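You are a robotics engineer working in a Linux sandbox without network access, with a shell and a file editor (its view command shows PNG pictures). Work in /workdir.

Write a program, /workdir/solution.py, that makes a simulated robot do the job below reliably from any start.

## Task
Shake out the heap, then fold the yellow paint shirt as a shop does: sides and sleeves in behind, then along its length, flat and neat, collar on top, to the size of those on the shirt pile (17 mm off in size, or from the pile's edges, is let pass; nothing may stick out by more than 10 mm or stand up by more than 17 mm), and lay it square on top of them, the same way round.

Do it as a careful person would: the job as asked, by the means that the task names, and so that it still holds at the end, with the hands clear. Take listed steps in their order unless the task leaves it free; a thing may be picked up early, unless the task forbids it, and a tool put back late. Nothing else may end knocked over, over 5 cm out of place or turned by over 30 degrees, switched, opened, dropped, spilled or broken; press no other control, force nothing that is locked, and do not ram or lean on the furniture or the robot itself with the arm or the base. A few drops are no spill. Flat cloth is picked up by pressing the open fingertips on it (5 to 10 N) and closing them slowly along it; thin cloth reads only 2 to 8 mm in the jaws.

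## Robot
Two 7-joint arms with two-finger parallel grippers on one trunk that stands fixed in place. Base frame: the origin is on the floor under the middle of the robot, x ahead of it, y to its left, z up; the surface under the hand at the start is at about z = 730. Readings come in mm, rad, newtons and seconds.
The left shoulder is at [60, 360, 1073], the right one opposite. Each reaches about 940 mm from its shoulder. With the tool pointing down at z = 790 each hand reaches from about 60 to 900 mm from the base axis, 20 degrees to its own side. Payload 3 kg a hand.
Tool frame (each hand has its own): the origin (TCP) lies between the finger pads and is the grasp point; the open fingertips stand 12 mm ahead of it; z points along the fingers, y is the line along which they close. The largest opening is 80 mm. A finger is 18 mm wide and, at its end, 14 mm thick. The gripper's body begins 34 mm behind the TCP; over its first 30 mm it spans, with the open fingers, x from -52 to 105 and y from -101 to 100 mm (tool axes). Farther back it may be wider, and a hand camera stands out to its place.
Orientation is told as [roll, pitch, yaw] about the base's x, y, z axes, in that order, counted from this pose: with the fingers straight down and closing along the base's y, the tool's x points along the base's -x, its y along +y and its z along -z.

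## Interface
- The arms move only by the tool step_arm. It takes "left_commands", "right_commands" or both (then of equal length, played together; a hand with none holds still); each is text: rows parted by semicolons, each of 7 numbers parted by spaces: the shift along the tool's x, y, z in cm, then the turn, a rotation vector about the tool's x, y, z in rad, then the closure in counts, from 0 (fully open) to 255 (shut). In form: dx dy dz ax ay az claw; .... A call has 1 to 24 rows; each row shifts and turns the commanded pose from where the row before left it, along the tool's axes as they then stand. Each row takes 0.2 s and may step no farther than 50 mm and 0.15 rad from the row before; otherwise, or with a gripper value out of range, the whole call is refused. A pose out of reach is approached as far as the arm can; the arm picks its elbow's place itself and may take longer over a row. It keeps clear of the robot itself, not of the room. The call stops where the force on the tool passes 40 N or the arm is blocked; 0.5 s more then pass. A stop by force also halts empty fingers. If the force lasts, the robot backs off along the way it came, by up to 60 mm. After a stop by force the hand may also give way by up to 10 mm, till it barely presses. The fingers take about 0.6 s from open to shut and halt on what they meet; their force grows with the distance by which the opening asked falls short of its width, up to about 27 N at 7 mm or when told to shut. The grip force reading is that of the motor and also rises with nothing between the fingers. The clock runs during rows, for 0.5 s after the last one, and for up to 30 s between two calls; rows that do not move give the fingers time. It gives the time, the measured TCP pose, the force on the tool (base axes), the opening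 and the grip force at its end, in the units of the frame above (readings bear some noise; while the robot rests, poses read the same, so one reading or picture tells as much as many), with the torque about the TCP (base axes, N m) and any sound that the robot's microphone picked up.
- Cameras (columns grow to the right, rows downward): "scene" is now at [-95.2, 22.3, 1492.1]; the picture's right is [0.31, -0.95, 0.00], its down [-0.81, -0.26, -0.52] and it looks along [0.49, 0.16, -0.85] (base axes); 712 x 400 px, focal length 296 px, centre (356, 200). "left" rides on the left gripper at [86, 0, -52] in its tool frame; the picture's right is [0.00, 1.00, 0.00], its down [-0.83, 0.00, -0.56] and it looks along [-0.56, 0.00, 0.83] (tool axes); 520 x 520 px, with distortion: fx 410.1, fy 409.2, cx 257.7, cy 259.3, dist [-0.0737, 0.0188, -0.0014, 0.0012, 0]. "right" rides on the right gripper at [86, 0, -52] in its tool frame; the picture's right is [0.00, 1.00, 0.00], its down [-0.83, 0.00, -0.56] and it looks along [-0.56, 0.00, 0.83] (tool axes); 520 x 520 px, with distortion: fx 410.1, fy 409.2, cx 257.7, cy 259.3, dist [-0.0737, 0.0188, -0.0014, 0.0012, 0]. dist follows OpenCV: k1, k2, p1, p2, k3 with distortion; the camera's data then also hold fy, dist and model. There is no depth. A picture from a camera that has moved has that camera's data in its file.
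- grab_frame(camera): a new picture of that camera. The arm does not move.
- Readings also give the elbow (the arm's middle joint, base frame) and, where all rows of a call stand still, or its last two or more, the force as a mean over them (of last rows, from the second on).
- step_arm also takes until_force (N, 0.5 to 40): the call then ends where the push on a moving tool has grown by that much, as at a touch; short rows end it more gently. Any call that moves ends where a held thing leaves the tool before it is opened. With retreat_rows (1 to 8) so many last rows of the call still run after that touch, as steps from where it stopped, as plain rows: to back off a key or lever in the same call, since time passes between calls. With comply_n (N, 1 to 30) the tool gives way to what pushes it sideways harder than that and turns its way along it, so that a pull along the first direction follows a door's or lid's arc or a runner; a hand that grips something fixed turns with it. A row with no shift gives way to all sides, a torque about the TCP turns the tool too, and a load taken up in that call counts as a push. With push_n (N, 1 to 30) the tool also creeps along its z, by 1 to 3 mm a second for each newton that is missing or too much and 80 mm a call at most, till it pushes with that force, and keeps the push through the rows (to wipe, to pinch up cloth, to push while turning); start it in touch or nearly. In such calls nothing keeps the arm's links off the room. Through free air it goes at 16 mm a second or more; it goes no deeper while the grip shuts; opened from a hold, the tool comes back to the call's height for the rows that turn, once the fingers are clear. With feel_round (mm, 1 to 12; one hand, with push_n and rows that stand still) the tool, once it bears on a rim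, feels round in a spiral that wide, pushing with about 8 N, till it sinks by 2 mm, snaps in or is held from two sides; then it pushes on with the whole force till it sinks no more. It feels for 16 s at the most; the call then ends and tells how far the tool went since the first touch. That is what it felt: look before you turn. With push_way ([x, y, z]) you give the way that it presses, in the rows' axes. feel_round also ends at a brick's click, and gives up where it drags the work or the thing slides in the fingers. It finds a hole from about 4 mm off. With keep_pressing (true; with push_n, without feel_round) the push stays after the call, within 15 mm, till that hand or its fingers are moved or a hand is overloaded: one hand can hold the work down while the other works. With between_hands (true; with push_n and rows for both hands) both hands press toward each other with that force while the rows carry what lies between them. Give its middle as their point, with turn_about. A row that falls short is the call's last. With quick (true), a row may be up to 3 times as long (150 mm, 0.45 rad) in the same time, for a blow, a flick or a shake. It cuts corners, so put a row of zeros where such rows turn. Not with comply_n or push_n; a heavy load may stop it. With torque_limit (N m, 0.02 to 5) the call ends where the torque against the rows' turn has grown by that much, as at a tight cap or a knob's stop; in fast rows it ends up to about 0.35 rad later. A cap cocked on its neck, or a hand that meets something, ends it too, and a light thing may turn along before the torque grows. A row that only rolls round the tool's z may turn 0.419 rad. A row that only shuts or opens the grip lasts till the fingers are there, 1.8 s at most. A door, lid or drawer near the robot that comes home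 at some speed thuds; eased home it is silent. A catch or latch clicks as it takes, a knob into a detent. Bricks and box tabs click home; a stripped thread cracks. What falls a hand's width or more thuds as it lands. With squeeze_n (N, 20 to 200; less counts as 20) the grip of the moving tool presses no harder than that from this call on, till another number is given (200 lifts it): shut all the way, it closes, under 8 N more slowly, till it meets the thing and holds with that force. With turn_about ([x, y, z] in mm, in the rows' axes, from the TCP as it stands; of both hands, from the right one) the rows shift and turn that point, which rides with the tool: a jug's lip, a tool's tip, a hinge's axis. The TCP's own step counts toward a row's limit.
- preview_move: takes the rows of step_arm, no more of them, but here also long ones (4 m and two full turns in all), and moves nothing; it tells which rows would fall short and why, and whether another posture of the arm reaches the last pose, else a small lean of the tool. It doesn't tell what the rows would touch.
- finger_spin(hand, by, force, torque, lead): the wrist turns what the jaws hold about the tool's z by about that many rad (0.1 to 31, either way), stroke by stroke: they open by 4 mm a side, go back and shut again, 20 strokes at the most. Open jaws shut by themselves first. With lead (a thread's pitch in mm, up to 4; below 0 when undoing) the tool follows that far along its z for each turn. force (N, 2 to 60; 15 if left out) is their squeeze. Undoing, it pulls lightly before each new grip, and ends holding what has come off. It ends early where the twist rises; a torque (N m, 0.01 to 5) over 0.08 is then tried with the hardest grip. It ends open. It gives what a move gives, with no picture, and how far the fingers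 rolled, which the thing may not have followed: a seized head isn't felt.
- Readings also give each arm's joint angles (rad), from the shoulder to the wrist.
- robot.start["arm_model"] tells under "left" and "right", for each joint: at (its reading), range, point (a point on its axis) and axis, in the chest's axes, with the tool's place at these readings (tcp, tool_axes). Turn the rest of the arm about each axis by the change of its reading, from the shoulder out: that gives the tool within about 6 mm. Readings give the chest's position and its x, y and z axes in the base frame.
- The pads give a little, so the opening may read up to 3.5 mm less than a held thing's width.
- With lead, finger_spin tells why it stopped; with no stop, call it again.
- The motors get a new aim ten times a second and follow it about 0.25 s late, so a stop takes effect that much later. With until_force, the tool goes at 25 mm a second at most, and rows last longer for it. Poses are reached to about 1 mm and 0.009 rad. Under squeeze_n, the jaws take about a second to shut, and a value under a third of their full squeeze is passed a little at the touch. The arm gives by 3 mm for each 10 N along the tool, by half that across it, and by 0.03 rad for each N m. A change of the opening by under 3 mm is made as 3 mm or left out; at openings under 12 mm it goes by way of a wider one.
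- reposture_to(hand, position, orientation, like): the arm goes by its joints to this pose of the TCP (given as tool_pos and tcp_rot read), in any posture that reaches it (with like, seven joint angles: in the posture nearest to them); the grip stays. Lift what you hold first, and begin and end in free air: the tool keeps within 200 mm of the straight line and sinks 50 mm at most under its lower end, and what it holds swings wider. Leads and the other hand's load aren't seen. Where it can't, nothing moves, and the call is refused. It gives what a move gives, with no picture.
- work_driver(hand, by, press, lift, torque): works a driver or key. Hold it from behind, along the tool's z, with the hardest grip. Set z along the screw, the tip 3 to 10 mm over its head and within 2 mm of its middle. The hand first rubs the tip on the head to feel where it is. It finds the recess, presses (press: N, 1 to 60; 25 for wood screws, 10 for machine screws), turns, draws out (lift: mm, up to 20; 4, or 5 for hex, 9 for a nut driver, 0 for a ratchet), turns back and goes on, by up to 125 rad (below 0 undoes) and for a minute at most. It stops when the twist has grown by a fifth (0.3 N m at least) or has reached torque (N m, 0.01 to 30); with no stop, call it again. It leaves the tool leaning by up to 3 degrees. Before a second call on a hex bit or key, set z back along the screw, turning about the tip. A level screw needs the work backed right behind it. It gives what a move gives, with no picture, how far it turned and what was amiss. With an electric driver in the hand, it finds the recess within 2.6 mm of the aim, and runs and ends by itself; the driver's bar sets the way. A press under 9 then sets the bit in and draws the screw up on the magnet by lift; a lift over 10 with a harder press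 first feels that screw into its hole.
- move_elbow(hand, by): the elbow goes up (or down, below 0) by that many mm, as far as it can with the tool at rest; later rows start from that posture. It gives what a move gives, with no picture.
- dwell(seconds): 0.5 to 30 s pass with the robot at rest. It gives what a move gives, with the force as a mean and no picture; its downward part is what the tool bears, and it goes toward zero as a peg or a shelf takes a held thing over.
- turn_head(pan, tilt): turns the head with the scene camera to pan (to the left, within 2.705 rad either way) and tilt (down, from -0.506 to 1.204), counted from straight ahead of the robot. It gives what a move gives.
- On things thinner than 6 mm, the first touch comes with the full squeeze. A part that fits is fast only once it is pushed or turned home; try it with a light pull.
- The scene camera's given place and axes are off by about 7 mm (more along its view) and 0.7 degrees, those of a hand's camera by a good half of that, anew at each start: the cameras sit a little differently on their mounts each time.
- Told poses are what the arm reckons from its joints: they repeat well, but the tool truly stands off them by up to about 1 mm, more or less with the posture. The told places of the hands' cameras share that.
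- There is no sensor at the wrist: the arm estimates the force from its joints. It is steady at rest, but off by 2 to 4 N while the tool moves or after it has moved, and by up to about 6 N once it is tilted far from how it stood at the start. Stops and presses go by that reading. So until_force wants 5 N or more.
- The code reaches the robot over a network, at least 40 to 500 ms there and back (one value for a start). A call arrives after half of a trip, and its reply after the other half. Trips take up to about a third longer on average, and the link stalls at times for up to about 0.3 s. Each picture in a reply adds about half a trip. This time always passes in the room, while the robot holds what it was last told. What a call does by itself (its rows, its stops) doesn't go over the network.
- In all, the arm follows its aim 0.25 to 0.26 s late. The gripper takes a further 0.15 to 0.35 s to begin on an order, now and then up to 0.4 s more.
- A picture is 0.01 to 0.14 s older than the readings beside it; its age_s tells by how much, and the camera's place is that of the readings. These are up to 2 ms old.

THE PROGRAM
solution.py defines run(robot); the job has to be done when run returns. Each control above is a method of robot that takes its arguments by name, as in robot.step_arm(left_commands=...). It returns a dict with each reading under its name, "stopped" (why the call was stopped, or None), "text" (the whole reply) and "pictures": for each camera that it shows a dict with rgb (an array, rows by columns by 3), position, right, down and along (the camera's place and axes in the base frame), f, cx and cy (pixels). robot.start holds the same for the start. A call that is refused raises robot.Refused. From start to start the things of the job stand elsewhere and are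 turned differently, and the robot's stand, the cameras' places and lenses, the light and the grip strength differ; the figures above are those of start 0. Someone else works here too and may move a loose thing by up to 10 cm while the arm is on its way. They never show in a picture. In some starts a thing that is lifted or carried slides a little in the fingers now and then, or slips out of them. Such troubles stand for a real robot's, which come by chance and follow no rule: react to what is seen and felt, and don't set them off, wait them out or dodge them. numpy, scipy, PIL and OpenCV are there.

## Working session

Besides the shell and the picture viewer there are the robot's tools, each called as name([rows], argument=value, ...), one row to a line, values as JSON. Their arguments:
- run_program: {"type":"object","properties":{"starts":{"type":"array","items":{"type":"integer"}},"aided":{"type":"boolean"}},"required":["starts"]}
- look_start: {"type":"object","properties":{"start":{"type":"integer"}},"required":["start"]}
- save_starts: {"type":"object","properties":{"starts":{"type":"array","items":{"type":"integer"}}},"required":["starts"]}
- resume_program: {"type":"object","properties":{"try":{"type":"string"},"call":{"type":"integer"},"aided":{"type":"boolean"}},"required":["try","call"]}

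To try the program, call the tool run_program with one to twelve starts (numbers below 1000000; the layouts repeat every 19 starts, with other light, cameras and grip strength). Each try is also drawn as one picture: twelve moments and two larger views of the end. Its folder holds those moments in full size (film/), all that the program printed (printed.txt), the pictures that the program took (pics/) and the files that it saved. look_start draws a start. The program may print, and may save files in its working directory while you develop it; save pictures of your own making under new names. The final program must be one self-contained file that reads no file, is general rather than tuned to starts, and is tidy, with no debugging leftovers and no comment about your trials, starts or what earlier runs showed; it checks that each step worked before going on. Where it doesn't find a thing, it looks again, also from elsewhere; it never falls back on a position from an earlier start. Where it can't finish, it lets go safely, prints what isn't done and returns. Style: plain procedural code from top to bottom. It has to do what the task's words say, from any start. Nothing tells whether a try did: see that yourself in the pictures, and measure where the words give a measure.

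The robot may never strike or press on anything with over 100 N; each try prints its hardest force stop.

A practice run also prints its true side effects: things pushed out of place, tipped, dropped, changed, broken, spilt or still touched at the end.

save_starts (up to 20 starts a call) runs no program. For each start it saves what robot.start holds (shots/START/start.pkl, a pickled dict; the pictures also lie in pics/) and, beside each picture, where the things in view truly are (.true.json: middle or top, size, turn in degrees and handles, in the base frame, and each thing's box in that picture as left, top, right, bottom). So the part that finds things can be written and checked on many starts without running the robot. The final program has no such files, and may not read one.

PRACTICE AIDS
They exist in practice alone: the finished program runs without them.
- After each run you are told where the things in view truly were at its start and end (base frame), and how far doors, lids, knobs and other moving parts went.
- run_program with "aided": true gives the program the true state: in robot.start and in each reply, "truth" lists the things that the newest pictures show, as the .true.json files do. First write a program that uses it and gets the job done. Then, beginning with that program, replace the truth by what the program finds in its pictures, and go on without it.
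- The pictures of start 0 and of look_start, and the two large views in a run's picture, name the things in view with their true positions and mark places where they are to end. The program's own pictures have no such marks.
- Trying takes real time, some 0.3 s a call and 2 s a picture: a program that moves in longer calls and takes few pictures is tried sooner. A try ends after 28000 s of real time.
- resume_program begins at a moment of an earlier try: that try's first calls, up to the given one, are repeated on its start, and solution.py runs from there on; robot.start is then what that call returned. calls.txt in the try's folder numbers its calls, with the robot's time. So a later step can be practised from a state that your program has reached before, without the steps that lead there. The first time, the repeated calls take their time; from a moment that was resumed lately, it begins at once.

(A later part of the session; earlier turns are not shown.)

```bash
cd /workdir && python /tmp/t4.py 0 -55 | cut -c1-260
```

```text
== cal
  1.7 gap420 | l [ 620  160 1050] err0 ey324..351 ex38 m0.53 dq0.16 q[ 0.2  0.2  0.2  1.9 -0.   1.1  0.2] | r [ 620 -260 1050] err0 ey-341..-322 ex167 m1.00 dq0.07 q[ 0.2  0.1  0.   2.  -0.   1.   0. ]
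  4.8 gap348 | l [620 150 920] err0 ey319..323 ex190 m1.05 dq0.11 q[ 0.1  0.4  0.3  2.  -0.3  0.9 -1. ] | r [ 620 -250  920] err0 ey-340..-332 ex170 m0.92 dq0.11 q[ 0.1  0.3  0.1  2.1 -0.2  0.8 -1.2]
  7.3 gap274 | l [ 620  115 1000] err0 ey320..322 ex206 m1.03 dq0.10 q[ 0.   0.2  0.5  2.  -0.4  0.9 -1.9] | r [ 620 -215 1000] err0 ey-334..-333 ex175 m0.88 dq0.10 q[ 0.1  0.1  0.2  2.2 -0.3  0.8 -2.1]
  9.8 gap271 | l [ 560  160 1150] err0 ey322..324 ex132 m1.04 dq0.10 q[ 0.  -0.   0.4  1.9 -0.2  1.4 -1.1] | r [ 560 -240 1150] err0 ey-338..-334 ex105 m0.89 dq0.10 q[ 0.1 -0.1  0.2  2.  -0.2  1.3 -1.2]
== pile
 11.9 gap309 | r [ 624 -525 1077] err0 ey-379..-343 ex102 m0.91 dq0.07 q[-0.2  0.  -0.1  2.1 -0.4  0.8 -1.5]
 13.4 gap329 | r [ 623 -387 1061] err0 ey-371..-344 ex144 m0.90 dq0.19 q[ 0.   0.1  0.1  2.1 -0.9  1.2 -0.9]
 15.1 gap271 | l [ 560  145 1150] err0 ey321..323 ex133 m1.18 dq0.01 q[ 0.   0.   0.4  1.8 -0.2  1.4 -1. ] | r [ 560 -255 1150] err0 ey-343..-341 ex102 m0.95 dq0.15 q[ 0.1 -0.1  0.2  2.  -0.2  1.3 -1.2]
== r1
 17.8 gap224 | l [442 124 852] err0 ey315..322 ex117 m0.47 dq0.11 q[ 0.1  0.2  0.4  2.6 -0.2  0.4 -1.7] | r [322 -64 852] err0 ey-340..-296 ex57 m0.29 dq0.20 q[ 0.3  0.   0.5  2.7 -0.   0.4  0.1]
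 19.3 gap224 | l [442 124 742] err0 ey285..309 ex221 m0.49 dq0.16 q[ 0.3  0.5  0.2  2.5 -0.5  0.2 -1.5] | r [322 -64 742] err0 ey-281..-237 ex178 m0.32 dq0.30 q[ 0.6  0.4  0.1  2.6 -0.6  0.1  0.5]
 20.2 gap224 | l [442 124 738] err0 ey284..284 ex272 m0.56 dq0.01 q[ 0.3  0.5  0.2  2.5 -0.5  0.2 -1.5] | r [322 -64 738] err0 ey-234..-234 ex229 m0.41 dq0.01 q[ 0.6  0.4  0.1  2.6 -0.6  0.1  0.5]
 21.1 gap224 | l [442 124 738] err0 ey284..284 ex272 m0.56 dq0.00 q[ 0.3  0.5  0.2  2.5 -0.5  0.2 -1.5] | r [322 -64 738] err0 ey-234..-234 ex229 m0.41 dq0.00 q[ 0.6  0.4  0.1  2.6 -0.6  0.1  0.5]
 24.0 gap209 | l [ 400   52 1200] err0 ey301..323 ex2 m0.47 dq0.16 q[ 0.1 -0.4  0.6  2.1  0.2  1.4 -1. ] | r [ 400 -162 1200] err0 ey-368..-266 ex-39 m0.29 dq0.34 q[ 0.3 -0.5  0.2  2.3  0.1  1.4 -1.1]
 27.3 gap233 | l [ 400  180 1200] err0 ey322..338 ex-53 m0.76 dq0.02 q[ 0.  -0.6  0.3  2.3  0.2  1.4 -1.3] | r [ 400 -290 1200] err0 ey-383..-369 ex-70 m0.67 dq0.02 q[ 0.2 -0.7  0.   2.4  0.   1.4 -1.4]
 28.2 gap458 | l [ 400  174 1200] err0 ey337..337 ex-51 m0.77 dq0.01 q[ 0.  -0.6  0.3  2.3  0.2  1.4 -1.3] | r [ 400 -284 1200] err0 ey-383..-383 ex-69 m0.68 dq0.01 q[ 0.2 -0.7  0.   2.4  0.   1.4 -1.4]
 29.7 gap458 | l [ 400  174 1200] err0 ey337..337 ex-51 m0.77 dq0.27 q[ 0.  -0.6  0.3  2.3  0.2  1.4 -1.3] | r [ 400 -284 1200] err0 ey-383..-380 ex-69 m0.68 dq0.27 q[ 0.2 -0.7  0.   2.4  0.   1.4 -1.4]
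 35.0 gap458 | l [690 174 790] err0 ey319..377 ex-172 m0.43 dq0.15 q[ 0.1  1.   0.3  1.2 -0.1  1.4 -1.2] | r [ 690 -284  790] err0 ey-414..-326 ex-193 m0.33 dq0.14 q[ 0.1  0.9 -0.   1.4  0.1  1.3 -1.5]
 35.9 gap458 | l [690 174 790] err0 ey319..319 ex367 m0.72 dq0.00 q[ 0.1  1.   0.3  1.2 -0.1  1.4 -1.2] | r [ 690 -284  790] err0 ey-326..-326 ex358 m0.82 dq0.00 q[ 0.1  0.9 -0.   1.4  0.1  1.3 -1.5]
 37.4 gap458 | l [715 174 870] err0 ey312..316 ex364 m0.65 dq0.10 q[ 0.1  1.   0.3  1.1 -0.1  1.6 -1.2] | r [ 715 -284  870] err0 ey-328..-326 ex353 m0.75 dq0.09 q[ 0.1  0.9 -0.   1.2  0.1  1.5 -1.5]
 39.7 gap271 | l [ 560  145 1150] err0 ey319..321 ex138 m0.92 dq0.21 q[ 0.1  0.   0.4  1.8 -0.2  1.4 -1. ] | r [ 560 -255 1150] err0 ey-347..-323 ex104 m1.02 dq0.19 q[ 0.3 -0.1 -0.   2.  -0.2  1.3 -1.2]
== r2
 42.2 gap272 | l [298  87 852] err0 ey302..325 ex58 m0.19 dq0.16 q[ 0.3 -0.1  0.6  2.8  0.1  0.3 -0.8] | r [ 298 -197  852] err29 ey-371..-352 ex23 m0.00 dq0.17 q[ 0.5 -0.2  0.1  3.   0.1  0.3 -1. ]
 43.9 gap277 | l [298  87 742] err0 ey236..293 ex141 m0.20 dq0.29 q[ 0.7  0.4  0.   2.7 -0.7  0.  -0.2] | r [ 279 -211  732] err30 ey-325..-247 ex104 m0.00 dq0.20 q[ 0.7  0.4 -0.1  3.  -0.2 -0.2 -0.8]
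 45.2 gap284 | l [298  87 738] err0 ey232..234 ex217 m0.32 dq0.01 q[ 0.7  0.4  0.   2.7 -0.7  0.  -0.2] | r [ 298 -197  738] err0 ey-251..-249 ex217 m0.06 dq0.01 q[ 0.6  0.4 -0.1  3.  -0.2 -0.2 -0.8]
 46.1 gap284 | l [298  87 738] err0 ey232..232 ex218 m0.32 dq0.00 q[ 0.7  0.4  0.   2.7 -0.7  0.  -0.2] | r [ 298 -197  738] err0 ey-251..-251 ex217 m0.08 dq0.00 q[ 0.6  0.4 -0.1  3.  -0.2 -0.2 -0.8]
 49.0 gap274 | l [ 400   82 1200] err0 ey272..338 ex-24 m0.21 dq0.37 q[ 0.2 -0.4  0.4  2.1  0.2  1.4 -1. ] | r [ 400 -192 1200] err16 ey-392..-290 ex-59 m0.00 dq0.30 q[ 0.3 -0.6  0.1  2.3  0.1  1.4 -1.2]
 51.7 gap294 | l [ 400  180 1200] err0 ey337..351 ex-48 m0.76 dq0.02 q[ 0.1 -0.6  0.3  2.3  0.2  1.4 -1.2] | r [ 400 -290 1200] err0 ey-398..-387 ex-67 m0.67 dq0.02 q[ 0.3 -0.7 -0.   2.4 -0.   1.4 -1.3]
 52.6 gap458 | l [ 400  174 1200] err0 ey350..350 ex-46 m0.77 dq0.01 q[ 0.1 -0.6  0.3  2.3  0.2  1.4 -1.2] | r [ 400 -284 1200] err0 ey-397..-397 ex-66 m0.68 dq0.01 q[ 0.3 -0.7 -0.   2.4 -0.   1.4 -1.3]
 54.1 gap458 | l [ 400  174 1200] err0 ey348..350 ex-46 m0.77 dq0.27 q[ 0.1 -0.6  0.3  2.3  0.2  1.4 -1.2] | r [ 400 -284 1200] err0 ey-397..-393 ex-66 m0.68 dq0.27 q[ 0.3 -0.7 -0.   2.4 -0.   1.4 -1.3]
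 59.4 gap458 | l [690 174 790] err0 ey311..394 ex-165 m0.43 dq0.15 q[ 0.1  1.   0.2  1.2 -0.1  1.4 -1.3] | r [ 690 -284  790] err0 ey-433..-315 ex-187 m0.32 dq0.14 q[ 0.2  0.9 -0.1  1.4  0.1  1.3 -1.5]
 60.3 gap458 | l [690 174 790] err0 ey311..311 ex365 m0.73 dq0.00 q[ 0.1  1.   0.2  1.2 -0.1  1.4 -1.3] | r [ 690 -284  790] err0 ey-316..-316 ex357 m0.82 dq0.00 q[ 0.2  0.9 -0.1  1.4  0.1  1.3 -1.5]
 61.8 gap458 | l [715 174 870] err0 ey305..308 ex363 m0.65 dq0.10 q[ 0.1  1.   0.2  1.1 -0.1  1.6 -1.3] | r [ 715 -284  870] err0 ey-320..-317 ex353 m0.75 dq0.09 q[ 0.2  0.9 -0.1  1.2  0.1  1.5 -1.5]
 64.1 gap271 | l [ 560  145 1150] err0 ey311..320 ex138 m0.93 dq0.21 q[ 0.2  0.   0.3  1.8 -0.2  1.4 -1. ] | r [ 560 -255 1150] err0 ey-350..-314 ex104 m1.02 dq0.19 q[ 0.4 -0.1 -0.1  2.  -0.3  1.3 -1.2]
== turn
 69.6 gap223 | l [461 -17 744] err0 ey185..318 ex145 m0.78 dq0.11 q[ 0.8  0.6 -0.   2.2  0.1  0.2 -0.3] | r [ 579 -193  744] err0 ey-352..-261 ex93 m0.38 dq0.16 q[-0.1  0.7  0.3  2.2 -0.3  0.4 -1.7]
 70.9 gap225 | l [461 -17 843] err0 ey198..226 ex193 m0.75 dq0.09 q[ 0.8  0.4 -0.1  2.3  0.1  0.4 -0.3] | r [ 580 -193  843] err0 ey-358..-355 ex260 m0.82 dq0.08 q[-0.2  0.4  0.5  2.2 -0.2  0.6 -1.8]
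 76.4 gap186 | l [479  -7 744] err0 ey186..244 ex201 m0.78 dq0.13 q[ 0.8  0.6 -0.   2.2  0.3  0.2 -0.7] | r [ 561 -203  744] err0 ey-377..-305 ex179 m0.37 dq0.13 q[-0.2  0.6  0.4  2.2 -0.4  0.4 -1.4]
 78.1 gap223 | l [461 -17 843] err0 ey171..213 ex180 m0.75 dq0.10 q[ 1.   0.4 -0.2  2.3  0.2  0.4 -0.4] | r [ 580 -193  843] err0 ey-385..-379 ex267 m0.83 dq0.08 q[-0.4  0.5  0.6  2.2 -0.3  0.6 -1.7]
 83.6 gap186 | l [479  -7 744] err0 ey171..226 ex188 m0.79 dq0.13 q[ 0.9  0.6 -0.1  2.2  0.4  0.3 -0.8] | r [ 561 -203  744] err0 ey-400..-318 ex183 m0.37 dq0.19 q[-0.3  0.7  0.5  2.2 -0.6  0.4 -1.3]
 85.3 gap223 | l [460 -17 843] err0 ey158..201 ex168 m0.76 dq0.10 q[ 1.1  0.4 -0.3  2.3  0.3  0.4 -0.5] | r [ 580 -193  843] err0 ey-409..-402 ex272 m0.84 dq0.09 q[-0.5  0.5  0.8  2.2 -0.4  0.6 -1.6]
 87.8 gap235 | l [ 560  145 1150] err0 ey223..318 ex133 m0.75 dq0.12 q[ 1.1  0.  -0.6  1.8 -0.2  1.4 -1. ] | r [ 560 -255 1150] err0 ey-399..-306 ex93 m0.82 dq0.10 q[-0.6 -0.2  0.9  2.  -0.1  1.3 -1.3]
   reposture left [-0.   0.   0.5  1.8 -0.2  1.4 -1. ]
   reposture right [ 0.1 -0.1  0.2  2.  -0.2  1.3 -1.2]
== r3
 90.1 gap273 | l [704  87 852] err0 ey310..322 ex160 m0.95 dq0.11 q[ 0.1  0.8  0.4  1.6 -0.4  0.9 -1. ] | r [ 704 -197  852] err0 ey-339..-323 ex125 m1.02 dq0.11 q[ 0.1  0.6  0.2  1.8 -0.2  0.8 -1.2]
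 91.6 gap284 | l [704  87 742] err0 ey298..305 ex345 m0.74 dq0.09 q[ 0.1  1.   0.3  1.5 -0.4  0.7 -0.9] | r [ 704 -197  742] err0 ey-320..-315 ex327 m0.87 dq0.09 q[ 0.1  0.9  0.1  1.7 -0.2  0.6 -1.2]
 92.5 gap284 | l [704  87 738] err0 ey297..297 ex362 m0.74 dq0.01 q[ 0.1  1.   0.3  1.5 -0.4  0.7 -0.9] | r [ 704 -197  738] err0 ey-315..-315 ex350 m0.86 dq0.01 q[ 0.1  0.9  0.1  1.7 -0.2  0.6 -1.2]
 93.4 gap284 | l [704  87 738] err0 ey297..297 ex362 m0.74 dq0.00 q[ 0.1  1.   0.3  1.5 -0.4  0.7 -0.9] | r [ 704 -197  738] err0 ey-315..-315 ex350 m0.86 dq0.00 q[ 0.1  0.9  0.1  1.7 -0.2  0.6 -1.2]
 96.7 gap274 | l [ 400   82 1200] err0 ey302..324 ex-19 m0.82 dq0.14 q[ 0.  -0.5  0.6  2.1  0.2  1.4 -1.1] | r [ 400 -192 1200] err0 ey-355..-318 ex-51 m0.71 dq0.13 q[ 0.1 -0.6  0.2  2.3  0.1  1.4 -1.2]
 99.4 gap294 | l [ 400  180 1200] err0 ey319..328 ex-56 m0.76 dq0.02 q[-0.  -0.6  0.4  2.3  0.2  1.4 -1.3] | r [ 400 -290 1200] err0 ey-363..-356 ex-73 m0.67 dq0.02 q[ 0.1 -0.7  0.1  2.4  0.1  1.5 -1.4]
100.3 gap458 | l [ 400  174 1200] err0 ey327..327 ex-54 m0.77 dq0.01 q[-0.  -0.6  0.4  2.3  0.2  1.4 -1.3] | r [ 400 -284 1200] err0 ey-362..-362 ex-73 m0.68 dq0.01 q[ 0.1 -0.7  0.1  2.4  0.1  1.5 -1.4]
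101.8 gap458 | l [ 400  174 1200] err0 ey327..328 ex-54 m0.77 dq0.27 q[-0.  -0.6  0.4  2.3  0.2  1.4 -1.3] | r [ 400 -284 1200] err0 ey-362..-361 ex-73 m0.68 dq0.27 q[ 0.1 -0.7  0.1  2.4  0.1  1.5 -1.4]
107.1 gap458 | l [690 174 790] err0 ey319..364 ex-177 m0.43 dq0.15 q[ 0.   1.   0.3  1.2 -0.2  1.4 -1.2] | r [ 690 -284  790] err0 ey-387..-340 ex-199 m0.33 dq0.14 q[ 0.   0.9  0.1  1.4 -0.   1.3 -1.5]
108.0 gap458 | l [690 174 790] err0 ey325..325 ex369 m0.71 dq0.00 q[ 0.   1.   0.3  1.2 -0.2  1.4 -1.2] | r [ 690 -284  790] err0 ey-340..-340 ex359 m0.82 dq0.00 q[ 0.   0.9  0.1  1.4 -0.   1.3 -1.5]
109.5 gap458 | l [715 174 870] err0 ey317..322 ex366 m0.64 dq0.10 q[ 0.   1.   0.4  1.1 -0.2  1.6 -1.2] | r [ 715 -284  870] err0 ey-339..-338 ex354 m0.75 dq0.09 q[ 0.   0.9  0.1  1.2 -0.   1.5 -1.5]
111.8 gap271 | l [ 560  145 1150] err0 ey321..327 ex138 m0.91 dq0.21 q[ 0.   0.   0.4  1.8 -0.2  1.4 -1. ] | r [ 560 -255 1150] err0 ey-343..-334 ex102 m1.02 dq0.19 q[ 0.2 -0.1  0.1  2.  -0.2  1.3 -1.2]
== slv
117.3 gap171 | l [ 403 -188  755] err0 ey170..325 ex61 m0.28 dq0.31 q[ 0.6  0.8  0.4  1.9 -1.2  0.4 -1.2] | r [ 642 -178  752] err0 ey-341..-296 ex111 m1.00 dq0.10 q[ 0.2  0.7  0.1  1.9 -0.4  0.6 -2.5]
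120.2 gap151 | l [ 403 -288  844] err0 ey126..167 ex257 m0.69 dq0.07 q[ 0.7  0.8  0.5  1.6 -1.   0.7 -1.4] | r [ 642 -278  842] err0 ey-343..-294 ex277 m0.93 dq0.08 q[ 0.   0.5  0.1  2.  -0.3  0.7 -2.7]
122.7 gap165 | l [407  70 930] err0 ey178..312 ex81 m0.28 dq0.35 q[ 0.1 -0.1  0.6  2.8 -0.1  0.2 -2.3] | r [ 642 -180  930] err0 ey-340..-318 ex249 m0.94 dq0.03 q[ 0.1  0.4  0.2  1.9 -0.3  0.9 -2.6]
128.2 gap192 | l [642  73 776] err0 ey230..314 ex115 m0.41 dq0.22 q[ 0.2  0.8  0.3  1.7 -0.6  0.8 -2.3] | r [403 133 778] err0 ey-346..-252 ex41 m0.08 dq0.99 q[ 0.1  0.9  0.8  2.  -1.6  0.7 -1.1]
129.3 gap179 | l [642  73 842] err0 ey290..294 ex312 m0.99 dq0.07 q[ 0.1  0.7  0.4  1.7 -0.5  0.9 -2.3] | r [403 133 844] err0 ey-282..-272 ex303 m0.93 dq0.09 q[ 0.   0.7  0.9  2.1 -1.4  0.7 -1.2]
131.6 gap200 | l [642  70 930] err0 ey295..301 ex282 m1.07 dq0.02 q[ 0.1  0.5  0.5  1.7 -0.4  1.  -2.4] | r [ 407 -180  930] err0 ey-516..-307 ex118 m0.20 dq0.47 q[-1.7  0.6  1.9  2.8 -1.3  0.5 -1.8]
135.1 gap271 | l [ 560  145 1150] err0 ey302..321 ex138 m1.19 dq0.10 q[ 0.1  0.   0.3  1.8 -0.2  1.4 -1. ] | r [ 560 -255 1150] err0 ey-534..-403 ex104 m0.23 dq0.11 q[-1.7  0.2  2.1  2.  -0.4  1.4 -1.1]
   reposture right [ 0.1 -0.1  0.2  2.  -0.2  1.3 -1.2]
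== s1
140.0 gap175 | l [688 100 852] err0 ey310..319 ex149 m1.01 dq0.12 q[ 0.   0.7  0.4  1.7 -0.4  0.8 -2.5] | r [388 168 854] err0 ey-364..-204 ex19 m0.09 dq0.18 q[ 0.6  0.6  0.5  2.  -0.9  0.7 -1.4]
141.5 gap188 | l [688 100 742] err0 ey306..314 ex338 m0.80 dq0.09 q[ 0.1  0.9  0.3  1.6 -0.4  0.7 -2.5] | r [388 168 744] err0 ey-188..-163 ex244 m0.94 dq0.10 q[ 0.7  0.8  0.4  1.9 -1.1  0.6 -1.2]
142.4 gap205 | l [688 100 738] err0 ey306..306 ex357 m0.79 dq0.01 q[ 0.1  0.9  0.3  1.6 -0.4  0.7 -2.5] | r [388 168 741] err0 ey-162..-162 ex261 m0.93 dq0.01 q[ 0.7  0.8  0.4  1.9 -1.1  0.6 -1.2]
143.3 gap205 | l [688 100 738] err0 ey306..306 ex357 m0.79 dq0.00 q[ 0.1  0.9  0.3  1.6 -0.4  0.7 -2.5] | r [388 168 741] err0 ey-162..-162 ex261 m0.93 dq0.00 q[ 0.7  0.8  0.4  1.9 -1.1  0.6 -1.2]
145.8 gap195 | l [686   2 764] err0 ey185..303 ex325 m0.65 dq0.08 q[ 0.6  1.1  0.1  1.2 -0.7  1.1 -2.2] | r [388 -51 781] err0 ey-359..-175 ex219 m0.01 dq0.61 q[-0.2  0.6  0.8  2.4 -2.9  0.2  0. ]
146.7 gap216 | l [686   2 764] err0 ey185..185 ex325 m0.65 dq0.00 q[ 0.6  1.1  0.1  1.2 -0.7  1.1 -2.2] | r [388 -51 781] err0 ey-359..-359 ex299 m0.01 dq0.00 q[-0.2  0.6  0.8  2.4 -2.9  0.2  0. ]
148.2 gap212 | l [686 -23 844] err0 ey174..181 ex312 m0.61 dq0.07 q[ 0.6  1.   0.1  1.1 -0.6  1.3 -2.2] | r [388 -76 861] err1 ey-386..-372 ex235 m0.00 dq0.10 q[-0.5  0.4  1.   2.5 -2.8  0.   0.1]
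149.9 gap245 | l [688  70 930] err0 ey207..300 ex300 m0.84 dq0.14 q[ 0.1  0.6  0.4  1.6 -0.3  1.  -2.6] | r [ 392 -180  930] err40 ey-351..-244 ex96 m0.00 dq1.01 q[ 2.   0.3 -1.5  2.4 -2.9 -0.5  0.3]
153.2 gap260 | l [ 560  145 1150] err0 ey300..320 ex138 m1.17 dq0.12 q[ 0.2  0.   0.2  1.8 -0.2  1.4 -1. ] | r [ 560 -255 1150] err531 ey-238..-222 ex100 m0.00 dq0.19 q[ 1.   0.6 -1.1  1.  -2.9 -0.6  1.6]
   reposture left [-0.   0.   0.5  1.8 -0.2  1.4 -1. ]
   reposture right [-0.   0.   0.2  1.7 -1.2  0.3 -0.5]
== s2
158.7 gap156 | l [ 388 -278  854] err0 ey148..321 ex56 m0.32 dq0.20 q[ 0.7  0.8  0.6  1.6 -1.   0.9 -1.4] | r [ 688 -210  852] err0 ey-362..-339 ex152 m0.86 dq0.19 q[-0.1  0.6  0.4  1.8 -0.3  0.8 -2.7]
160.2 gap174 | l [ 388 -278  744] err0 ey121..137 ex256 m0.69 dq0.08 q[ 0.7  1.   0.5  1.5 -1.1  0.8 -1.4] | r [ 688 -210  742] err0 ey-360..-355 ex326 m0.88 dq0.09 q[-0.1  0.8  0.3  1.8 -0.4  0.6 -2.6]
161.1 gap197 | l [ 388 -278  741] err0 ey120..120 ex261 m0.68 dq0.01 q[ 0.8  1.   0.5  1.5 -1.1  0.8 -1.4] | r [ 688 -210  738] err0 ey-355..-355 ex351 m0.87 dq0.01 q[-0.1  0.9  0.3  1.8 -0.4  0.6 -2.6]
162.0 gap197 | l [ 388 -278  741] err0 ey120..120 ex261 m0.68 dq0.00 q[ 0.8  1.   0.5  1.5 -1.1  0.8 -1.4] | r [ 688 -210  738] err0 ey-355..-355 ex351 m0.87 dq0.00 q[-0.1  0.9  0.3  1.8 -0.4  0.6 -2.6]
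164.5 gap179 | l [388 -58 781] err0 ey131..282 ex246 m0.34 dq0.47 q[ 0.1  0.7  0.6  2.2 -2.5  0.2 -0.1] | r [ 688 -112  763] err0 ey-352..-237 ex337 m0.76 dq0.09 q[ 0.4  1.   0.1  1.4 -0.6  1.1 -2.3]
165.4 gap229 | l [388 -58 781] err0 ey282..282 ex304 m0.34 dq0.00 q[ 0.1  0.7  0.6  2.2 -2.5  0.2 -0.1] | r [ 688 -112  763] err0 ey-237..-237 ex341 m0.76 dq0.00 q[ 0.4  1.   0.1  1.4 -0.6  1.1 -2.3]
166.9 gap225 | l [388 -33 861] err0 ey291..300 ex245 m0.29 dq0.10 q[ 0.1  0.4  0.6  2.3 -2.4  0.  -0.1] | r [688 -87 843] err0 ey-234..-227 ex324 m0.75 dq0.06 q[ 0.4  0.9  0.2  1.4 -0.6  1.3 -2.3]
168.6 gap273 | l [392  70 930] err0 ey278..326 ex84 m0.33 dq0.98 q[ 0.5 -0.1  0.2  2.7 -0.5  0.4 -1.9] | r [ 688 -180  930] err0 ey-339..-258 ex279 m0.92 dq0.12 q[-0.   0.5  0.4  1.8 -0.2  0.9 -2.7]
171.9 gap271 | l [ 560  145 1150] err0 ey320..339 ex71 m0.36 dq0.11 q[ 0.4  0.   0.1  1.8 -0.2  1.4 -1. ] | r [ 560 -255 1150] err0 ey-338..-335 ex101 m1.03 dq0.12 q[ 0.  -0.1  0.3  2.  -0.2  1.3 -1.2]
   reposture left [-0.   0.   0.5  1.8 -0.2  1.4 -1. ]
== len
174.2 gap148 | l [704  12 853] err0 ey289..321 ex163 m0.87 dq0.13 q[ 0.1  0.9  0.5  1.5 -0.3  0.8 -1. ] | r [ 704 -121  853] err0 ey-337..-315 ex125 m1.03 dq0.12 q[ 0.1  0.7  0.3  1.7 -0.1  0.7 -1.2]
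175.7 gap148 | l [704  12 746] err0 ey276..285 ex351 m0.67 dq0.08 q[ 0.2  1.1  0.4  1.4 -0.3  0.7 -1. ] | r [ 704 -121  746] err0 ey-312..-306 ex334 m0.82 dq0.09 q[ 0.1  0.9  0.2  1.6 -0.1  0.6 -1.2]
176.6 gap148 | l [704  12 742] err0 ey276..276 ex364 m0.66 dq0.01 q[ 0.2  1.1  0.4  1.4 -0.3  0.7 -1. ] | r [ 704 -121  742] err0 ey-305..-305 ex355 m0.81 dq0.01 q[ 0.1  0.9  0.2  1.6 -0.1  0.6 -1.2]
177.5 gap148 | l [704  12 739] err0 ey275..275 ex364 m0.65 dq0.01 q[ 0.2  1.1  0.4  1.4 -0.3  0.7 -1. ] | r [ 704 -121  739] err0 ey-305..-305 ex356 m0.81 dq0.01 q[ 0.1  0.9  0.2  1.6 -0.1  0.6 -1.2]
178.4 gap148 | l [704  12 739] err0 ey275..275 ex364 m0.65 dq0.00 q[ 0.2  1.1  0.4  1.4 -0.3  0.7 -1. ] | r [ 704 -121  739] err0 ey-305..-305 ex356 m0.81 dq0.00 q[ 0.1  0.9  0.2  1.6 -0.1  0.6 -1.2]
182.1 gap147 | l [340  11 791] err0 ey231..294 ex158 m0.50 dq0.32 q[ 0.7  0.3  0.2  2.5 -2.   0.4  1.2] | r [ 340 -121  791] err0 ey-324..-272 ex139 m0.33 dq0.59 q[ 0.6  0.2  0.1  2.7 -2.4  0.4  1.4]
183.0 gap147 | l [340  11 791] err0 ey231..231 ex188 m0.54 dq0.00 q[ 0.7  0.3  0.2  2.5 -2.   0.4  1.2] | r [ 340 -121  791] err0 ey-272..-272 ex179 m0.35 dq0.00 q[ 0.6  0.2  0.1  2.7 -2.4  0.4  1.4]
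184.5 gap147 | l [315  11 871] err0 ey236..286 ex120 m0.38 dq0.17 q[ 0.7  0.   0.2  2.7 -1.6  0.4  0.8] | r [ 315 -121  871] err0 ey-333..-277 ex88 m0.18 dq0.23 q[ 0.6 -0.1  0.1  2.9 -2.   0.2  1. ]
187.0 gap172 | l [ 560  145 1150] err0 ey310..357 ex73 m0.33 dq0.43 q[ 0.7  0.  -0.2  1.8 -0.2  1.4 -1. ] | r [ 560 -255 1150] err0 ey-425..-355 ex34 m0.09 dq0.60 q[ 0.8 -0.1 -0.5  2.  -0.3  1.4 -1.2]
   reposture left [-0.   0.   0.5  1.8 -0.2  1.4 -1. ]
   reposture right [ 0.1 -0.1  0.2  2.  -0.2  1.3 -1.2]
== fetch
188.5 gap317 | l [ 450  260 1110] err0 ey325..337 ex-18 m0.59 dq0.18 q[-0.  -0.5  0.3  2.4  0.1  1.2 -1.4]
190.6 gap499 | r [ 624 -525 1077] err0 ey-379..-345 ex100 m0.91 dq0.07 q[-0.1  0.  -0.1  2.1 -0.4  0.8 -1.5]
192.1 gap482 | r [ 623 -387 1061] err0 ey-371..-344 ex144 m0.90 dq0.19 q[ 0.1  0.1  0.1  2.1 -0.9  1.2 -0.9]
195.6 gap544 | r [ 684 -661  754] err0 ey-495..-355 ex171 m0.83 dq0.20 q[-0.5  0.9  0.   1.6 -0.   0.7 -2.1]
201.1 gap648 | r [ 587 -409  954] err0 ey-487..-372 ex174 m0.74 dq0.10 q[-0.1  0.1  0.   2.3 -0.   0.8 -1.7]
202.8 gap469 | r [ 585 -279 1080] err0 ey-364..-339 ex137 m0.78 dq0.13 q[ 0.1 -0.   0.2  2.1 -0.4  1.2 -1.2]
204.3 gap253 | r [ 585 -140 1064] err0 ey-328..-274 ex155 m1.05 dq0.15 q[ 0.3  0.4  0.3  1.7 -0.7  1.7 -0.8]
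== pick
206.0 gap251 | l [ 560  145 1150] err0 ey321..332 ex9 m0.69 dq0.15 q[-0.   0.   0.5  1.8 -0.2  1.4 -1. ] | r [ 560 -255 1150] err0 ey-340..-295 ex101 m1.04 dq0.12 q[ 0.1 -0.1  0.2  2.  -0.2  1.3 -1.2]
208.3 gap148 | l [489  13 854] err0 ey304..321 ex136 m0.72 dq0.14 q[ 0.1  0.4  0.6  2.3 -0.   0.3 -1. ] | r [ 489 -120  852] err0 ey-339..-306 ex101 m0.61 dq0.11 q[ 0.2  0.2  0.3  2.4 -0.1  0.5 -1. ]
209.8 gap148 | l [489  13 753] err0 ey276..295 ex268 m0.73 dq0.10 q[ 0.2  0.7  0.4  2.3 -0.1  0.2 -0.9] | r [ 489 -120  751] err0 ey-298..-280 ex234 m0.62 dq0.11 q[ 0.3  0.5  0.2  2.4 -0.3  0.3 -0.8]
210.7 gap148 | l [489  13 749] err0 ey275..275 ex302 m0.72 dq0.01 q[ 0.2  0.7  0.4  2.2 -0.1  0.1 -0.9] | r [ 489 -120  747] err0 ey-279..-279 ex276 m0.67 dq0.01 q[ 0.3  0.5  0.2  2.4 -0.3  0.3 -0.8]
211.6 gap148 | l [489  13 746] err0 ey274..274 ex303 m0.72 dq0.01 q[ 0.2  0.7  0.4  2.2 -0.1  0.1 -0.9] | r [ 489 -120  744] err0 ey-278..-278 ex278 m0.68 dq0.01 q[ 0.3  0.5  0.2  2.4 -0.3  0.3 -0.8]
212.5 gap148 | l [489  13 743] err0 ey273..273 ex305 m0.71 dq0.01 q[ 0.2  0.7  0.4  2.2 -0.1  0.1 -0.9] | r [ 489 -120  741] err0 ey-277..-277 ex280 m0.68 dq0.01 q[ 0.3  0.5  0.1  2.4 -0.3  0.3 -0.8]
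213.4 gap148 | l [489  13 739] err0 ey272..272 ex306 m0.70 dq0.01 q[ 0.2  0.7  0.4  2.2 -0.1  0.1 -0.9] | r [ 489 -120  738] err0 ey-276..-276 ex282 m0.69 dq0.01 q[ 0.3  0.6  0.1  2.4 -0.3  0.2 -0.8]
214.3 gap148 | l [489  13 739] err0 ey272..272 ex306 m0.70 dq0.00 q[ 0.2  0.7  0.4  2.2 -0.1  0.1 -0.9] | r [ 489 -120  738] err0 ey-276..-276 ex282 m0.69 dq0.00 q[ 0.3  0.6  0.1  2.4 -0.3  0.2 -0.8]
217.8 gap147 | l [ 339   13 1006] err0 ey280..343 ex-10 m0.27 dq0.11 q[ 0.4 -0.4  0.6  2.8  0.3  0.4 -0.9] | r [ 339 -120 1004] err0 ey-399..-285 ex-43 m0.13 dq0.11 q[ 0.5 -0.6  0.2  2.9 -0.1  0.6 -0.7]
== lay
221.5 gap147 | l [ 706 -220 1014] err0 ey186..326 ex15 m0.36 dq0.22 q[ 0.5  1.   0.5  1.  -0.8  0.8 -0.5] | r [ 709 -353 1012] err0 ey-392..-348 ex-35 m0.17 dq0.09 q[ 0.2  0.2 -0.2  2.2  0.1  0.3 -1.7]
225.8 gap147 | l [ 496 -224  800] err0 ey154..194 ex262 m0.74 dq0.09 q[ 0.7  0.8  0.2  1.7 -1.2  0.4  0.4] | r [ 499 -357  799] err0 ey-380..-346 ex210 m0.01 dq0.06 q[-0.2  0.4  0.2  2.8  0.1 -0.6 -1.7]
226.7 gap147 | l [ 496 -224  800] err0 ey154..154 ex262 m0.89 dq0.00 q[ 0.7  0.8  0.2  1.7 -1.2  0.4  0.4] | r [ 499 -357  799] err0 ey-380..-380 ex266 m0.01 dq0.00 q[-0.2  0.4  0.2  2.8  0.1 -0.6 -1.7]
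229.0 gap146 | l [ 441 -225  890] err0 ey148..182 ex222 m0.91 dq0.07 q[ 0.7  0.6  0.3  1.9 -1.1  0.4  0.4] | r [ 444 -358  889] err50 ey-381..-358 ex123 m0.00 dq0.16 q[-0.2 -0.1  0.2  3.  -0.1 -0.3 -1.5]
== insp
232.1 gap187 | l [ 450  260 1110] err0 ey211..363 ex-12 m0.51 dq0.26 q[ 0.1 -0.5  0.1  2.4  0.   1.2 -1.4]
234.0 gap469 | r [ 584 -279 1080] err0 ey-337..-297 ex61 m0.10 dq0.31 q[-0.7 -0.   0.9  2.1 -0.4  1.2 -1.2]
235.5 gap253 | r [ 585 -140 1064] err0 ey-350..-318 ex162 m1.05 dq0.18 q[-0.1  0.5  0.9  1.6 -0.9  1.8 -0.7]
== ret
236.4 gap253 | l [ 450  260 1110] err0 ey363..363 ex-12 m0.59 dq0.00 q[ 0.1 -0.5  0.1  2.4  0.   1.2 -1.4]
239.1 gap258 | r [ 582 -164  754] err0 ey-331..-314 ex268 m0.76 dq0.08 q[-0.   1.   0.7  1.7 -1.2  1.5 -0.3]
244.6 gap373 | r [ 649 -418  954] err0 ey-435..-326 ex241 m0.79 dq0.09 q[-0.5  0.4  0.7  2.  -1.2  1.2 -0.9]
== insp2
246.1 gap565 | r [ 624 -525 1077] err0 ey-406..-383 ex145 m0.92 dq0.23 q[-0.9  0.   0.7  2.1 -0.4  0.9 -1.5]
247.6 gap482 | r [ 623 -387 1061] err0 ey-372..-365 ex144 m0.90 dq0.18 q[-0.7  0.1  0.9  2.1 -1.   1.2 -0.9]
0 -55.0 t248  r2:ERR30 M0.00 slv:M0.08 s1:ERR531 M0.00 len:M0.09 lay:ERR50 M0.00 insp:M0.10 [([666, -536], 8), ([585, -290], 1)]
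```

```bash
cd /workdir && ls runs | tr '\n' ' ' && python - <<'EOF'
import glob,re,numpy as np,pickle
rows=[]
for f in sorted(glob.glob('runs/*/log.txt')):
    who=''
    for l in open(f):
        if l.startswith('['): who=l.strip()
        m=re.search(r'^\s+([lr]) (\[.*?\]).* q \[(.*?)\]',l)
        if m:
            q=np.array(m.group(3).split(),float); rows.append((f[5:16],who[-50:],m.group(1),m.group(2),q))
print(len(rows))
sel=[r for r in rows if abs(r[4][5])<0.15 or r[4][5]<0 or abs(r[4][4])>1.8]
for r in sel[:70]: print(*r)
s=pickle.load(open('shots/0/start.pkl','rb')); print(s['arm_model']['right']['range'],s['arm_model']['left']['range'])
EOF
```

```text
002_start4 003_start1 003_start3 003_start4 003_start7 004_start1 004_start3 004_start4 004_start7 005_start0 005_start1 005_start10 005_start15 005_start16 005_start2 005_start3 005_start4 005_start5 005_start6 005_start8 005_start9 006_start0 006_start1 006_start11 006_start12 006_start15 006_start16 006_start17 006_start3 006_start5 006_start7 006_start8 006_start9 007_start0 007_start1 007_start11 007_start12 007_start15 007_start16 007_start17 007_start3 007_start5 007_start7 007_start8 007_start9 008_start19 008_start20 008_start21 008_start23 008_start24 008_start25 008_start26 008_start28 008_start29 008_start30 008_start31 008_start34 009_start0 009_start10 009_start14 009_start18 009_start4 009_start6 010_start30 011_start18 012_start30 013_start30 014_start30 2905
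008_start19 5] t=30.4 real=98 step_arm  spread_out>pinch>pinch l [335.3, 139.7, 746.4] [ 0.5  0.4  0.   2.8 -0.6  0.  -0.1]
008_start19 ] t=31.2 real=119 step_arm  spread_out>pinch>pinch l [335.7, 139.5, 744.7] [ 0.5  0.4  0.   2.8 -0.6  0.  -0.1]
008_start19 ] t=32.0 real=147 step_arm  spread_out>pinch>pinch l [335.9, 139.5, 744.4] [ 0.5  0.4  0.   2.8 -0.6  0.  -0.1]
008_start20 5] t=29.6 real=96 step_arm  spread_out>pinch>pinch l [385.8, 144.8, 748.2] [ 0.4  0.4  0.1  2.7 -0.5  0.1 -0.1]
008_start20 ] t=30.4 real=123 step_arm  spread_out>pinch>pinch l [386.2, 144.6, 746.5] [ 0.4  0.4  0.1  2.7 -0.5  0.1 -0.1]
008_start20 ] t=31.3 real=151 step_arm  spread_out>pinch>pinch l [386.2, 144.9, 747.1] [ 0.4  0.4  0.1  2.7 -0.5  0.1 -0.1]
008_start20  t=37.0 real=328 step_arm  pinch>pinch>set_opening l [386.5, 144.9, 747.3] [ 0.4  0.4  0.1  2.7 -0.5  0.1 -0.1]
008_start21 ] t=28.4 real=102 step_arm  spread_out>pinch>pinch l [342.1, 98.3, 748.3] [ 0.5  0.4  0.1  2.7 -0.6  0.1  0.2]
008_start21 ] t=29.1 real=122 step_arm  spread_out>pinch>pinch l [342.7, 98.5, 746.1] [ 0.5  0.4  0.1  2.7 -0.6  0.1  0.2]
008_start21 ] t=29.9 real=145 step_arm  spread_out>pinch>pinch l [342.6, 98.6, 747.0] [ 0.5  0.4  0.1  2.7 -0.6  0.1  0.2]
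008_start21  t=35.5 real=339 step_arm  pinch>pinch>set_opening l [341.6, 98.4, 747.3] [ 0.5  0.4  0.1  2.7 -0.6  0.1  0.2]
008_start21 eal=1775 step_arm  _run_code>fold_length>turn_over l [443.6, 24.9, 765.7] [ 0.2  0.6  0.4  2.4 -0.3  0.1 -0.8]
008_start21 eal=1775 step_arm  _run_code>fold_length>turn_over r [450.2, -110.1, 766.4] [ 0.   0.5  0.5  2.5  0.2  0.1 -1.3]
008_start21 41.2 real=1796 step_arm  let_go>let_go>set_opening l [443.3, 24.9, 765.0] [ 0.2  0.6  0.4  2.4 -0.3  0.1 -0.8]
008_start21 41.2 real=1796 step_arm  let_go>let_go>set_opening r [449.9, -110.3, 766.3] [ 0.   0.5  0.5  2.5  0.2  0.1 -1.3]
008_start23 5] t=27.7 real=90 step_arm  spread_out>pinch>pinch l [344.8, 93.5, 748.3] [ 0.5  0.4  0.2  2.7 -0.6  0.1  0.2]
008_start23 ] t=28.5 real=108 step_arm  spread_out>pinch>pinch l [345.4, 93.4, 746.9] [ 0.5  0.4  0.1  2.6 -0.7  0.1  0.2]
008_start23 ] t=29.3 real=132 step_arm  spread_out>pinch>pinch l [345.3, 93.1, 747.8] [ 0.5  0.4  0.2  2.7 -0.6  0.1  0.2]
008_start23  t=32.7 real=258 step_arm  pinch>pinch>set_opening l [345.3, 93.3, 747.9] [ 0.5  0.4  0.1  2.7 -0.6  0.1  0.2]
008_start24 5] t=29.9 real=98 step_arm  spread_out>pinch>pinch l [339.3, 197.2, 747.7] [ 0.4  0.4 -0.1  2.8 -0.9 -0.   0.2]
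008_start24 ] t=30.7 real=123 step_arm  spread_out>pinch>pinch l [339.5, 197.7, 746.5] [ 0.4  0.4 -0.1  2.8 -0.9 -0.   0.2]
008_start24  t=32.2 real=180 step_arm  pinch>pinch>set_opening l [337.6, 196.3, 747.5] [ 0.3  0.4 -0.   2.8 -0.9 -0.   0.2]
008_start25 ] t=39.1 real=143 step_arm  spread_out>pinch>pinch l [387.8, 93.7, 746.1] [ 0.4  0.5  0.2  2.6 -0.5  0.1  0. ]
008_start25 ] t=40.3 real=173 step_arm  spread_out>pinch>pinch l [387.7, 93.6, 746.9] [ 0.4  0.4  0.2  2.6 -0.5  0.1  0. ]
008_start25  t=46.3 real=365 step_arm  pinch>pinch>set_opening l [388.0, 93.3, 747.2] [ 0.4  0.4  0.2  2.6 -0.5  0.1  0. ]
008_start25 eal=2073 step_arm  _run_code>fold_length>turn_over l [443.6, 16.2, 765.7] [ 0.1  0.6  0.5  2.4 -0.4  0.1 -0.7]
008_start25 eal=2073 step_arm  _run_code>fold_length>turn_over r [439.4, -121.1, 766.1] [ 0.   0.5  0.5  2.6  0.2  0.  -1.4]
008_start25 95.6 real=2104 step_arm  let_go>let_go>set_opening l [443.5, 16.1, 765.8] [ 0.1  0.6  0.5  2.4 -0.4  0.1 -0.7]
008_start25 95.6 real=2104 step_arm  let_go>let_go>set_opening r [439.8, -121.6, 765.8] [ 0.   0.5  0.5  2.6  0.2  0.  -1.4]
008_start26 ] t=35.3 real=102 step_arm  spread_out>pinch>pinch l [344.0, 95.4, 748.3] [ 0.5  0.4  0.1  2.7 -0.6  0.1  0.1]
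008_start26 ] t=36.4 real=131 step_arm  spread_out>pinch>pinch l [344.0, 95.1, 747.0] [ 0.5  0.4  0.1  2.7 -0.6  0.1  0.1]
008_start26 ] t=37.5 real=166 step_arm  spread_out>pinch>pinch l [343.6, 95.1, 747.6] [ 0.5  0.4  0.1  2.7 -0.6  0.1  0.1]
008_start26  t=43.4 real=369 step_arm  pinch>pinch>set_opening l [343.6, 94.8, 747.5] [ 0.5  0.4  0.1  2.7 -0.6  0.1  0.1]
008_start26 eal=1999 step_arm  _run_code>fold_length>turn_over l [458.7, -11.1, 763.0] [ 0.2  0.6  0.4  2.3 -0.3  0.1 -0.7]
008_start26 eal=1999 step_arm  _run_code>fold_length>turn_over r [463.3, -145.7, 762.0] [-0.   0.5  0.5  2.5  0.2  0.1 -1.5]
008_start26 80.2 real=2043 step_arm  let_go>let_go>set_opening l [458.9, -10.8, 763.0] [ 0.2  0.6  0.4  2.3 -0.3  0.1 -0.7]
008_start26 80.2 real=2043 step_arm  let_go>let_go>set_opening r [463.4, -145.9, 762.1] [-0.   0.5  0.5  2.5  0.2  0.1 -1.5]
008_start26 [131] t=215.3 real=2283 step_arm  stack>lay_on r [605.5, -516.2, 793.1] [-0.3  0.5  0.   2.3  0.1 -0.  -1.6]
008_start26 19.5 real=2341 step_arm  let_go>let_go>set_opening r [606.5, -515.7, 793.9] [-0.3  0.5  0.   2.3  0.   0.  -1.6]
008_start26 ] t=221.5 real=2360 step_arm  lay_on>let_go>let_go r [564.9, -505.5, 858.1] [-0.3  0.3  0.   2.5  0.   0.1 -1.6]
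008_start28 5] t=30.7 real=95 step_arm  spread_out>pinch>pinch l [341.6, 96.0, 747.7] [ 0.5  0.4  0.1  2.7 -0.7  0.1  0.3]
008_start28 ] t=31.6 real=114 step_arm  spread_out>pinch>pinch l [341.8, 96.2, 746.5] [ 0.5  0.4  0.2  2.7 -0.7  0.1  0.3]
008_start28 ] t=32.5 real=141 step_arm  spread_out>pinch>pinch l [341.7, 96.0, 747.5] [ 0.5  0.4  0.1  2.7 -0.7  0.1  0.3]
008_start28  t=38.3 real=343 step_arm  pinch>pinch>set_opening l [341.6, 95.9, 747.8] [ 0.5  0.4  0.1  2.7 -0.7  0.1  0.3]
008_start29 ] t=32.7 real=104 step_arm  spread_out>pinch>pinch l [346.9, 144.1, 749.0] [ 0.5  0.4  0.1  2.7 -0.6  0.  -0. ]
008_start29 ] t=33.6 real=136 step_arm  spread_out>pinch>pinch l [347.1, 144.1, 747.2] [ 0.5  0.4  0.   2.7 -0.6  0.  -0. ]
008_start29  t=39.5 real=331 step_arm  pinch>pinch>set_opening l [347.1, 143.2, 747.2] [ 0.5  0.4  0.   2.7 -0.6  0.   0. ]
008_start29 eal=1910 step_arm  _run_code>fold_length>turn_over l [430.2, 38.0, 767.1] [ 0.1  0.5  0.5  2.5 -0.3  0.  -0.8]
008_start29 eal=1910 step_arm  _run_code>fold_length>turn_over r [433.7, -97.1, 765.3] [ 0.   0.5  0.5  2.6  0.1  0.  -1.2]
008_start29 70.7 real=1950 step_arm  let_go>let_go>set_opening l [430.2, 38.3, 766.6] [ 0.1  0.5  0.5  2.5 -0.3  0.  -0.8]
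008_start29 70.7 real=1950 step_arm  let_go>let_go>set_opening r [433.6, -97.3, 765.6] [ 0.   0.5  0.5  2.6  0.1  0.  -1.2]
008_start29 72.6 real=1972 step_arm  fold_length>let_go>let_go l [390.4, 38.6, 836.2] [-0.2  0.3  0.8  2.6 -0.2  0.1 -0.8]
008_start29 72.6 real=1972 step_arm  fold_length>let_go>let_go r [394.1, -97.3, 835.3] [-0.3  0.2  0.9  2.7  0.2  0.1 -1.2]
008_start29 [131] t=206.3 real=2171 step_arm  stack>lay_on r [527.5, -467.3, 791.7] [-0.2  0.4 -0.   2.5 -0.   0.1 -1.5]
008_start29 09.6 real=2207 step_arm  let_go>let_go>set_opening r [528.0, -467.7, 793.9] [-0.2  0.4 -0.   2.5 -0.   0.1 -1.5]
008_start30 5] t=30.9 real=98 step_arm  spread_out>pinch>pinch l [341.9, 192.9, 747.9] [ 0.5  0.3 -0.1  2.8 -0.6 -0.1 -0.1]
008_start30 ] t=31.8 real=118 step_arm  spread_out>pinch>pinch l [342.3, 192.8, 746.6] [ 0.5  0.4 -0.1  2.8 -0.6 -0.1 -0.1]
008_start30 ] t=32.6 real=143 step_arm  spread_out>pinch>pinch l [342.3, 192.7, 747.1] [ 0.5  0.4 -0.1  2.8 -0.6 -0.1 -0.1]
008_start30  t=35.0 real=234 step_arm  pinch>pinch>set_opening l [342.2, 192.4, 747.1] [ 0.5  0.4 -0.1  2.8 -0.6 -0.1 -0.1]
008_start30 eal=1767 step_arm  _run_code>fold_length>turn_over l [436.3, 85.1, 766.4] [ 0.   0.5  0.5  2.5  0.   0.  -1.2]
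008_start30 eal=1767 step_arm  _run_code>fold_length>turn_over r [430.6, -49.3, 765.6] [ 0.2  0.5  0.4  2.5  0.2  0.  -1.1]
008_start30 49.2 real=1854 step_arm  let_go>let_go>set_opening l [436.3, 85.1, 766.2] [ 0.1  0.5  0.5  2.5  0.   0.  -1.2]
008_start30 49.2 real=1854 step_arm  let_go>let_go>set_opening r [430.9, -49.4, 765.8] [ 0.2  0.5  0.4  2.5  0.2  0.  -1.1]
008_start30 50.9 real=1879 step_arm  fold_length>let_go>let_go r [390.7, -48.3, 834.5] [ 0.1  0.2  0.6  2.6  0.3  0.1 -1.1]
008_start30 [133] t=179.0 real=2141 step_arm  stack>lay_on r [555.1, -453.7, 791.6] [-0.5  0.4  0.2  2.5  0.   0.1 -2.2]
008_start30 81.8 real=2173 step_arm  let_go>let_go>set_opening r [555.9, -453.4, 793.3] [-0.5  0.4  0.2  2.5  0.   0.1 -2.2]
008_start31 5] t=30.2 real=95 step_arm  spread_out>pinch>pinch l [342.4, 95.4, 747.9] [ 0.5  0.4  0.1  2.7 -0.6  0.1  0.2]
008_start31 ] t=31.0 real=121 step_arm  spread_out>pinch>pinch l [342.8, 95.0, 746.3] [ 0.5  0.4  0.1  2.7 -0.6  0.1  0.2]
008_start31 ] t=31.8 real=147 step_arm  spread_out>pinch>pinch l [342.5, 95.2, 747.5] [ 0.5  0.4  0.1  2.7 -0.6  0.1  0.2]
008_start31  t=34.4 real=230 step_arm  pinch>pinch>set_opening l [342.7, 95.0, 747.7] [ 0.5  0.4  0.1  2.7 -0.6  0.1  0.2]
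[[-2.86234, 2.86234], [-1.72788, 1.72788], [-2.86234, 2.86234], [0.10472, 3.03687], [-2.86234, 2.86234], [-0.57596, 3.12414], [-3.64774, 2.07694]] [[-2.86234, 2.86234], [-1.72788, 1.72788], [-2.86234, 2.86234], [0.10472, 3.03687], [-2.86234, 2.86234], [-0.57596, 3.12414], [-3.64774, 2.07694]]
```

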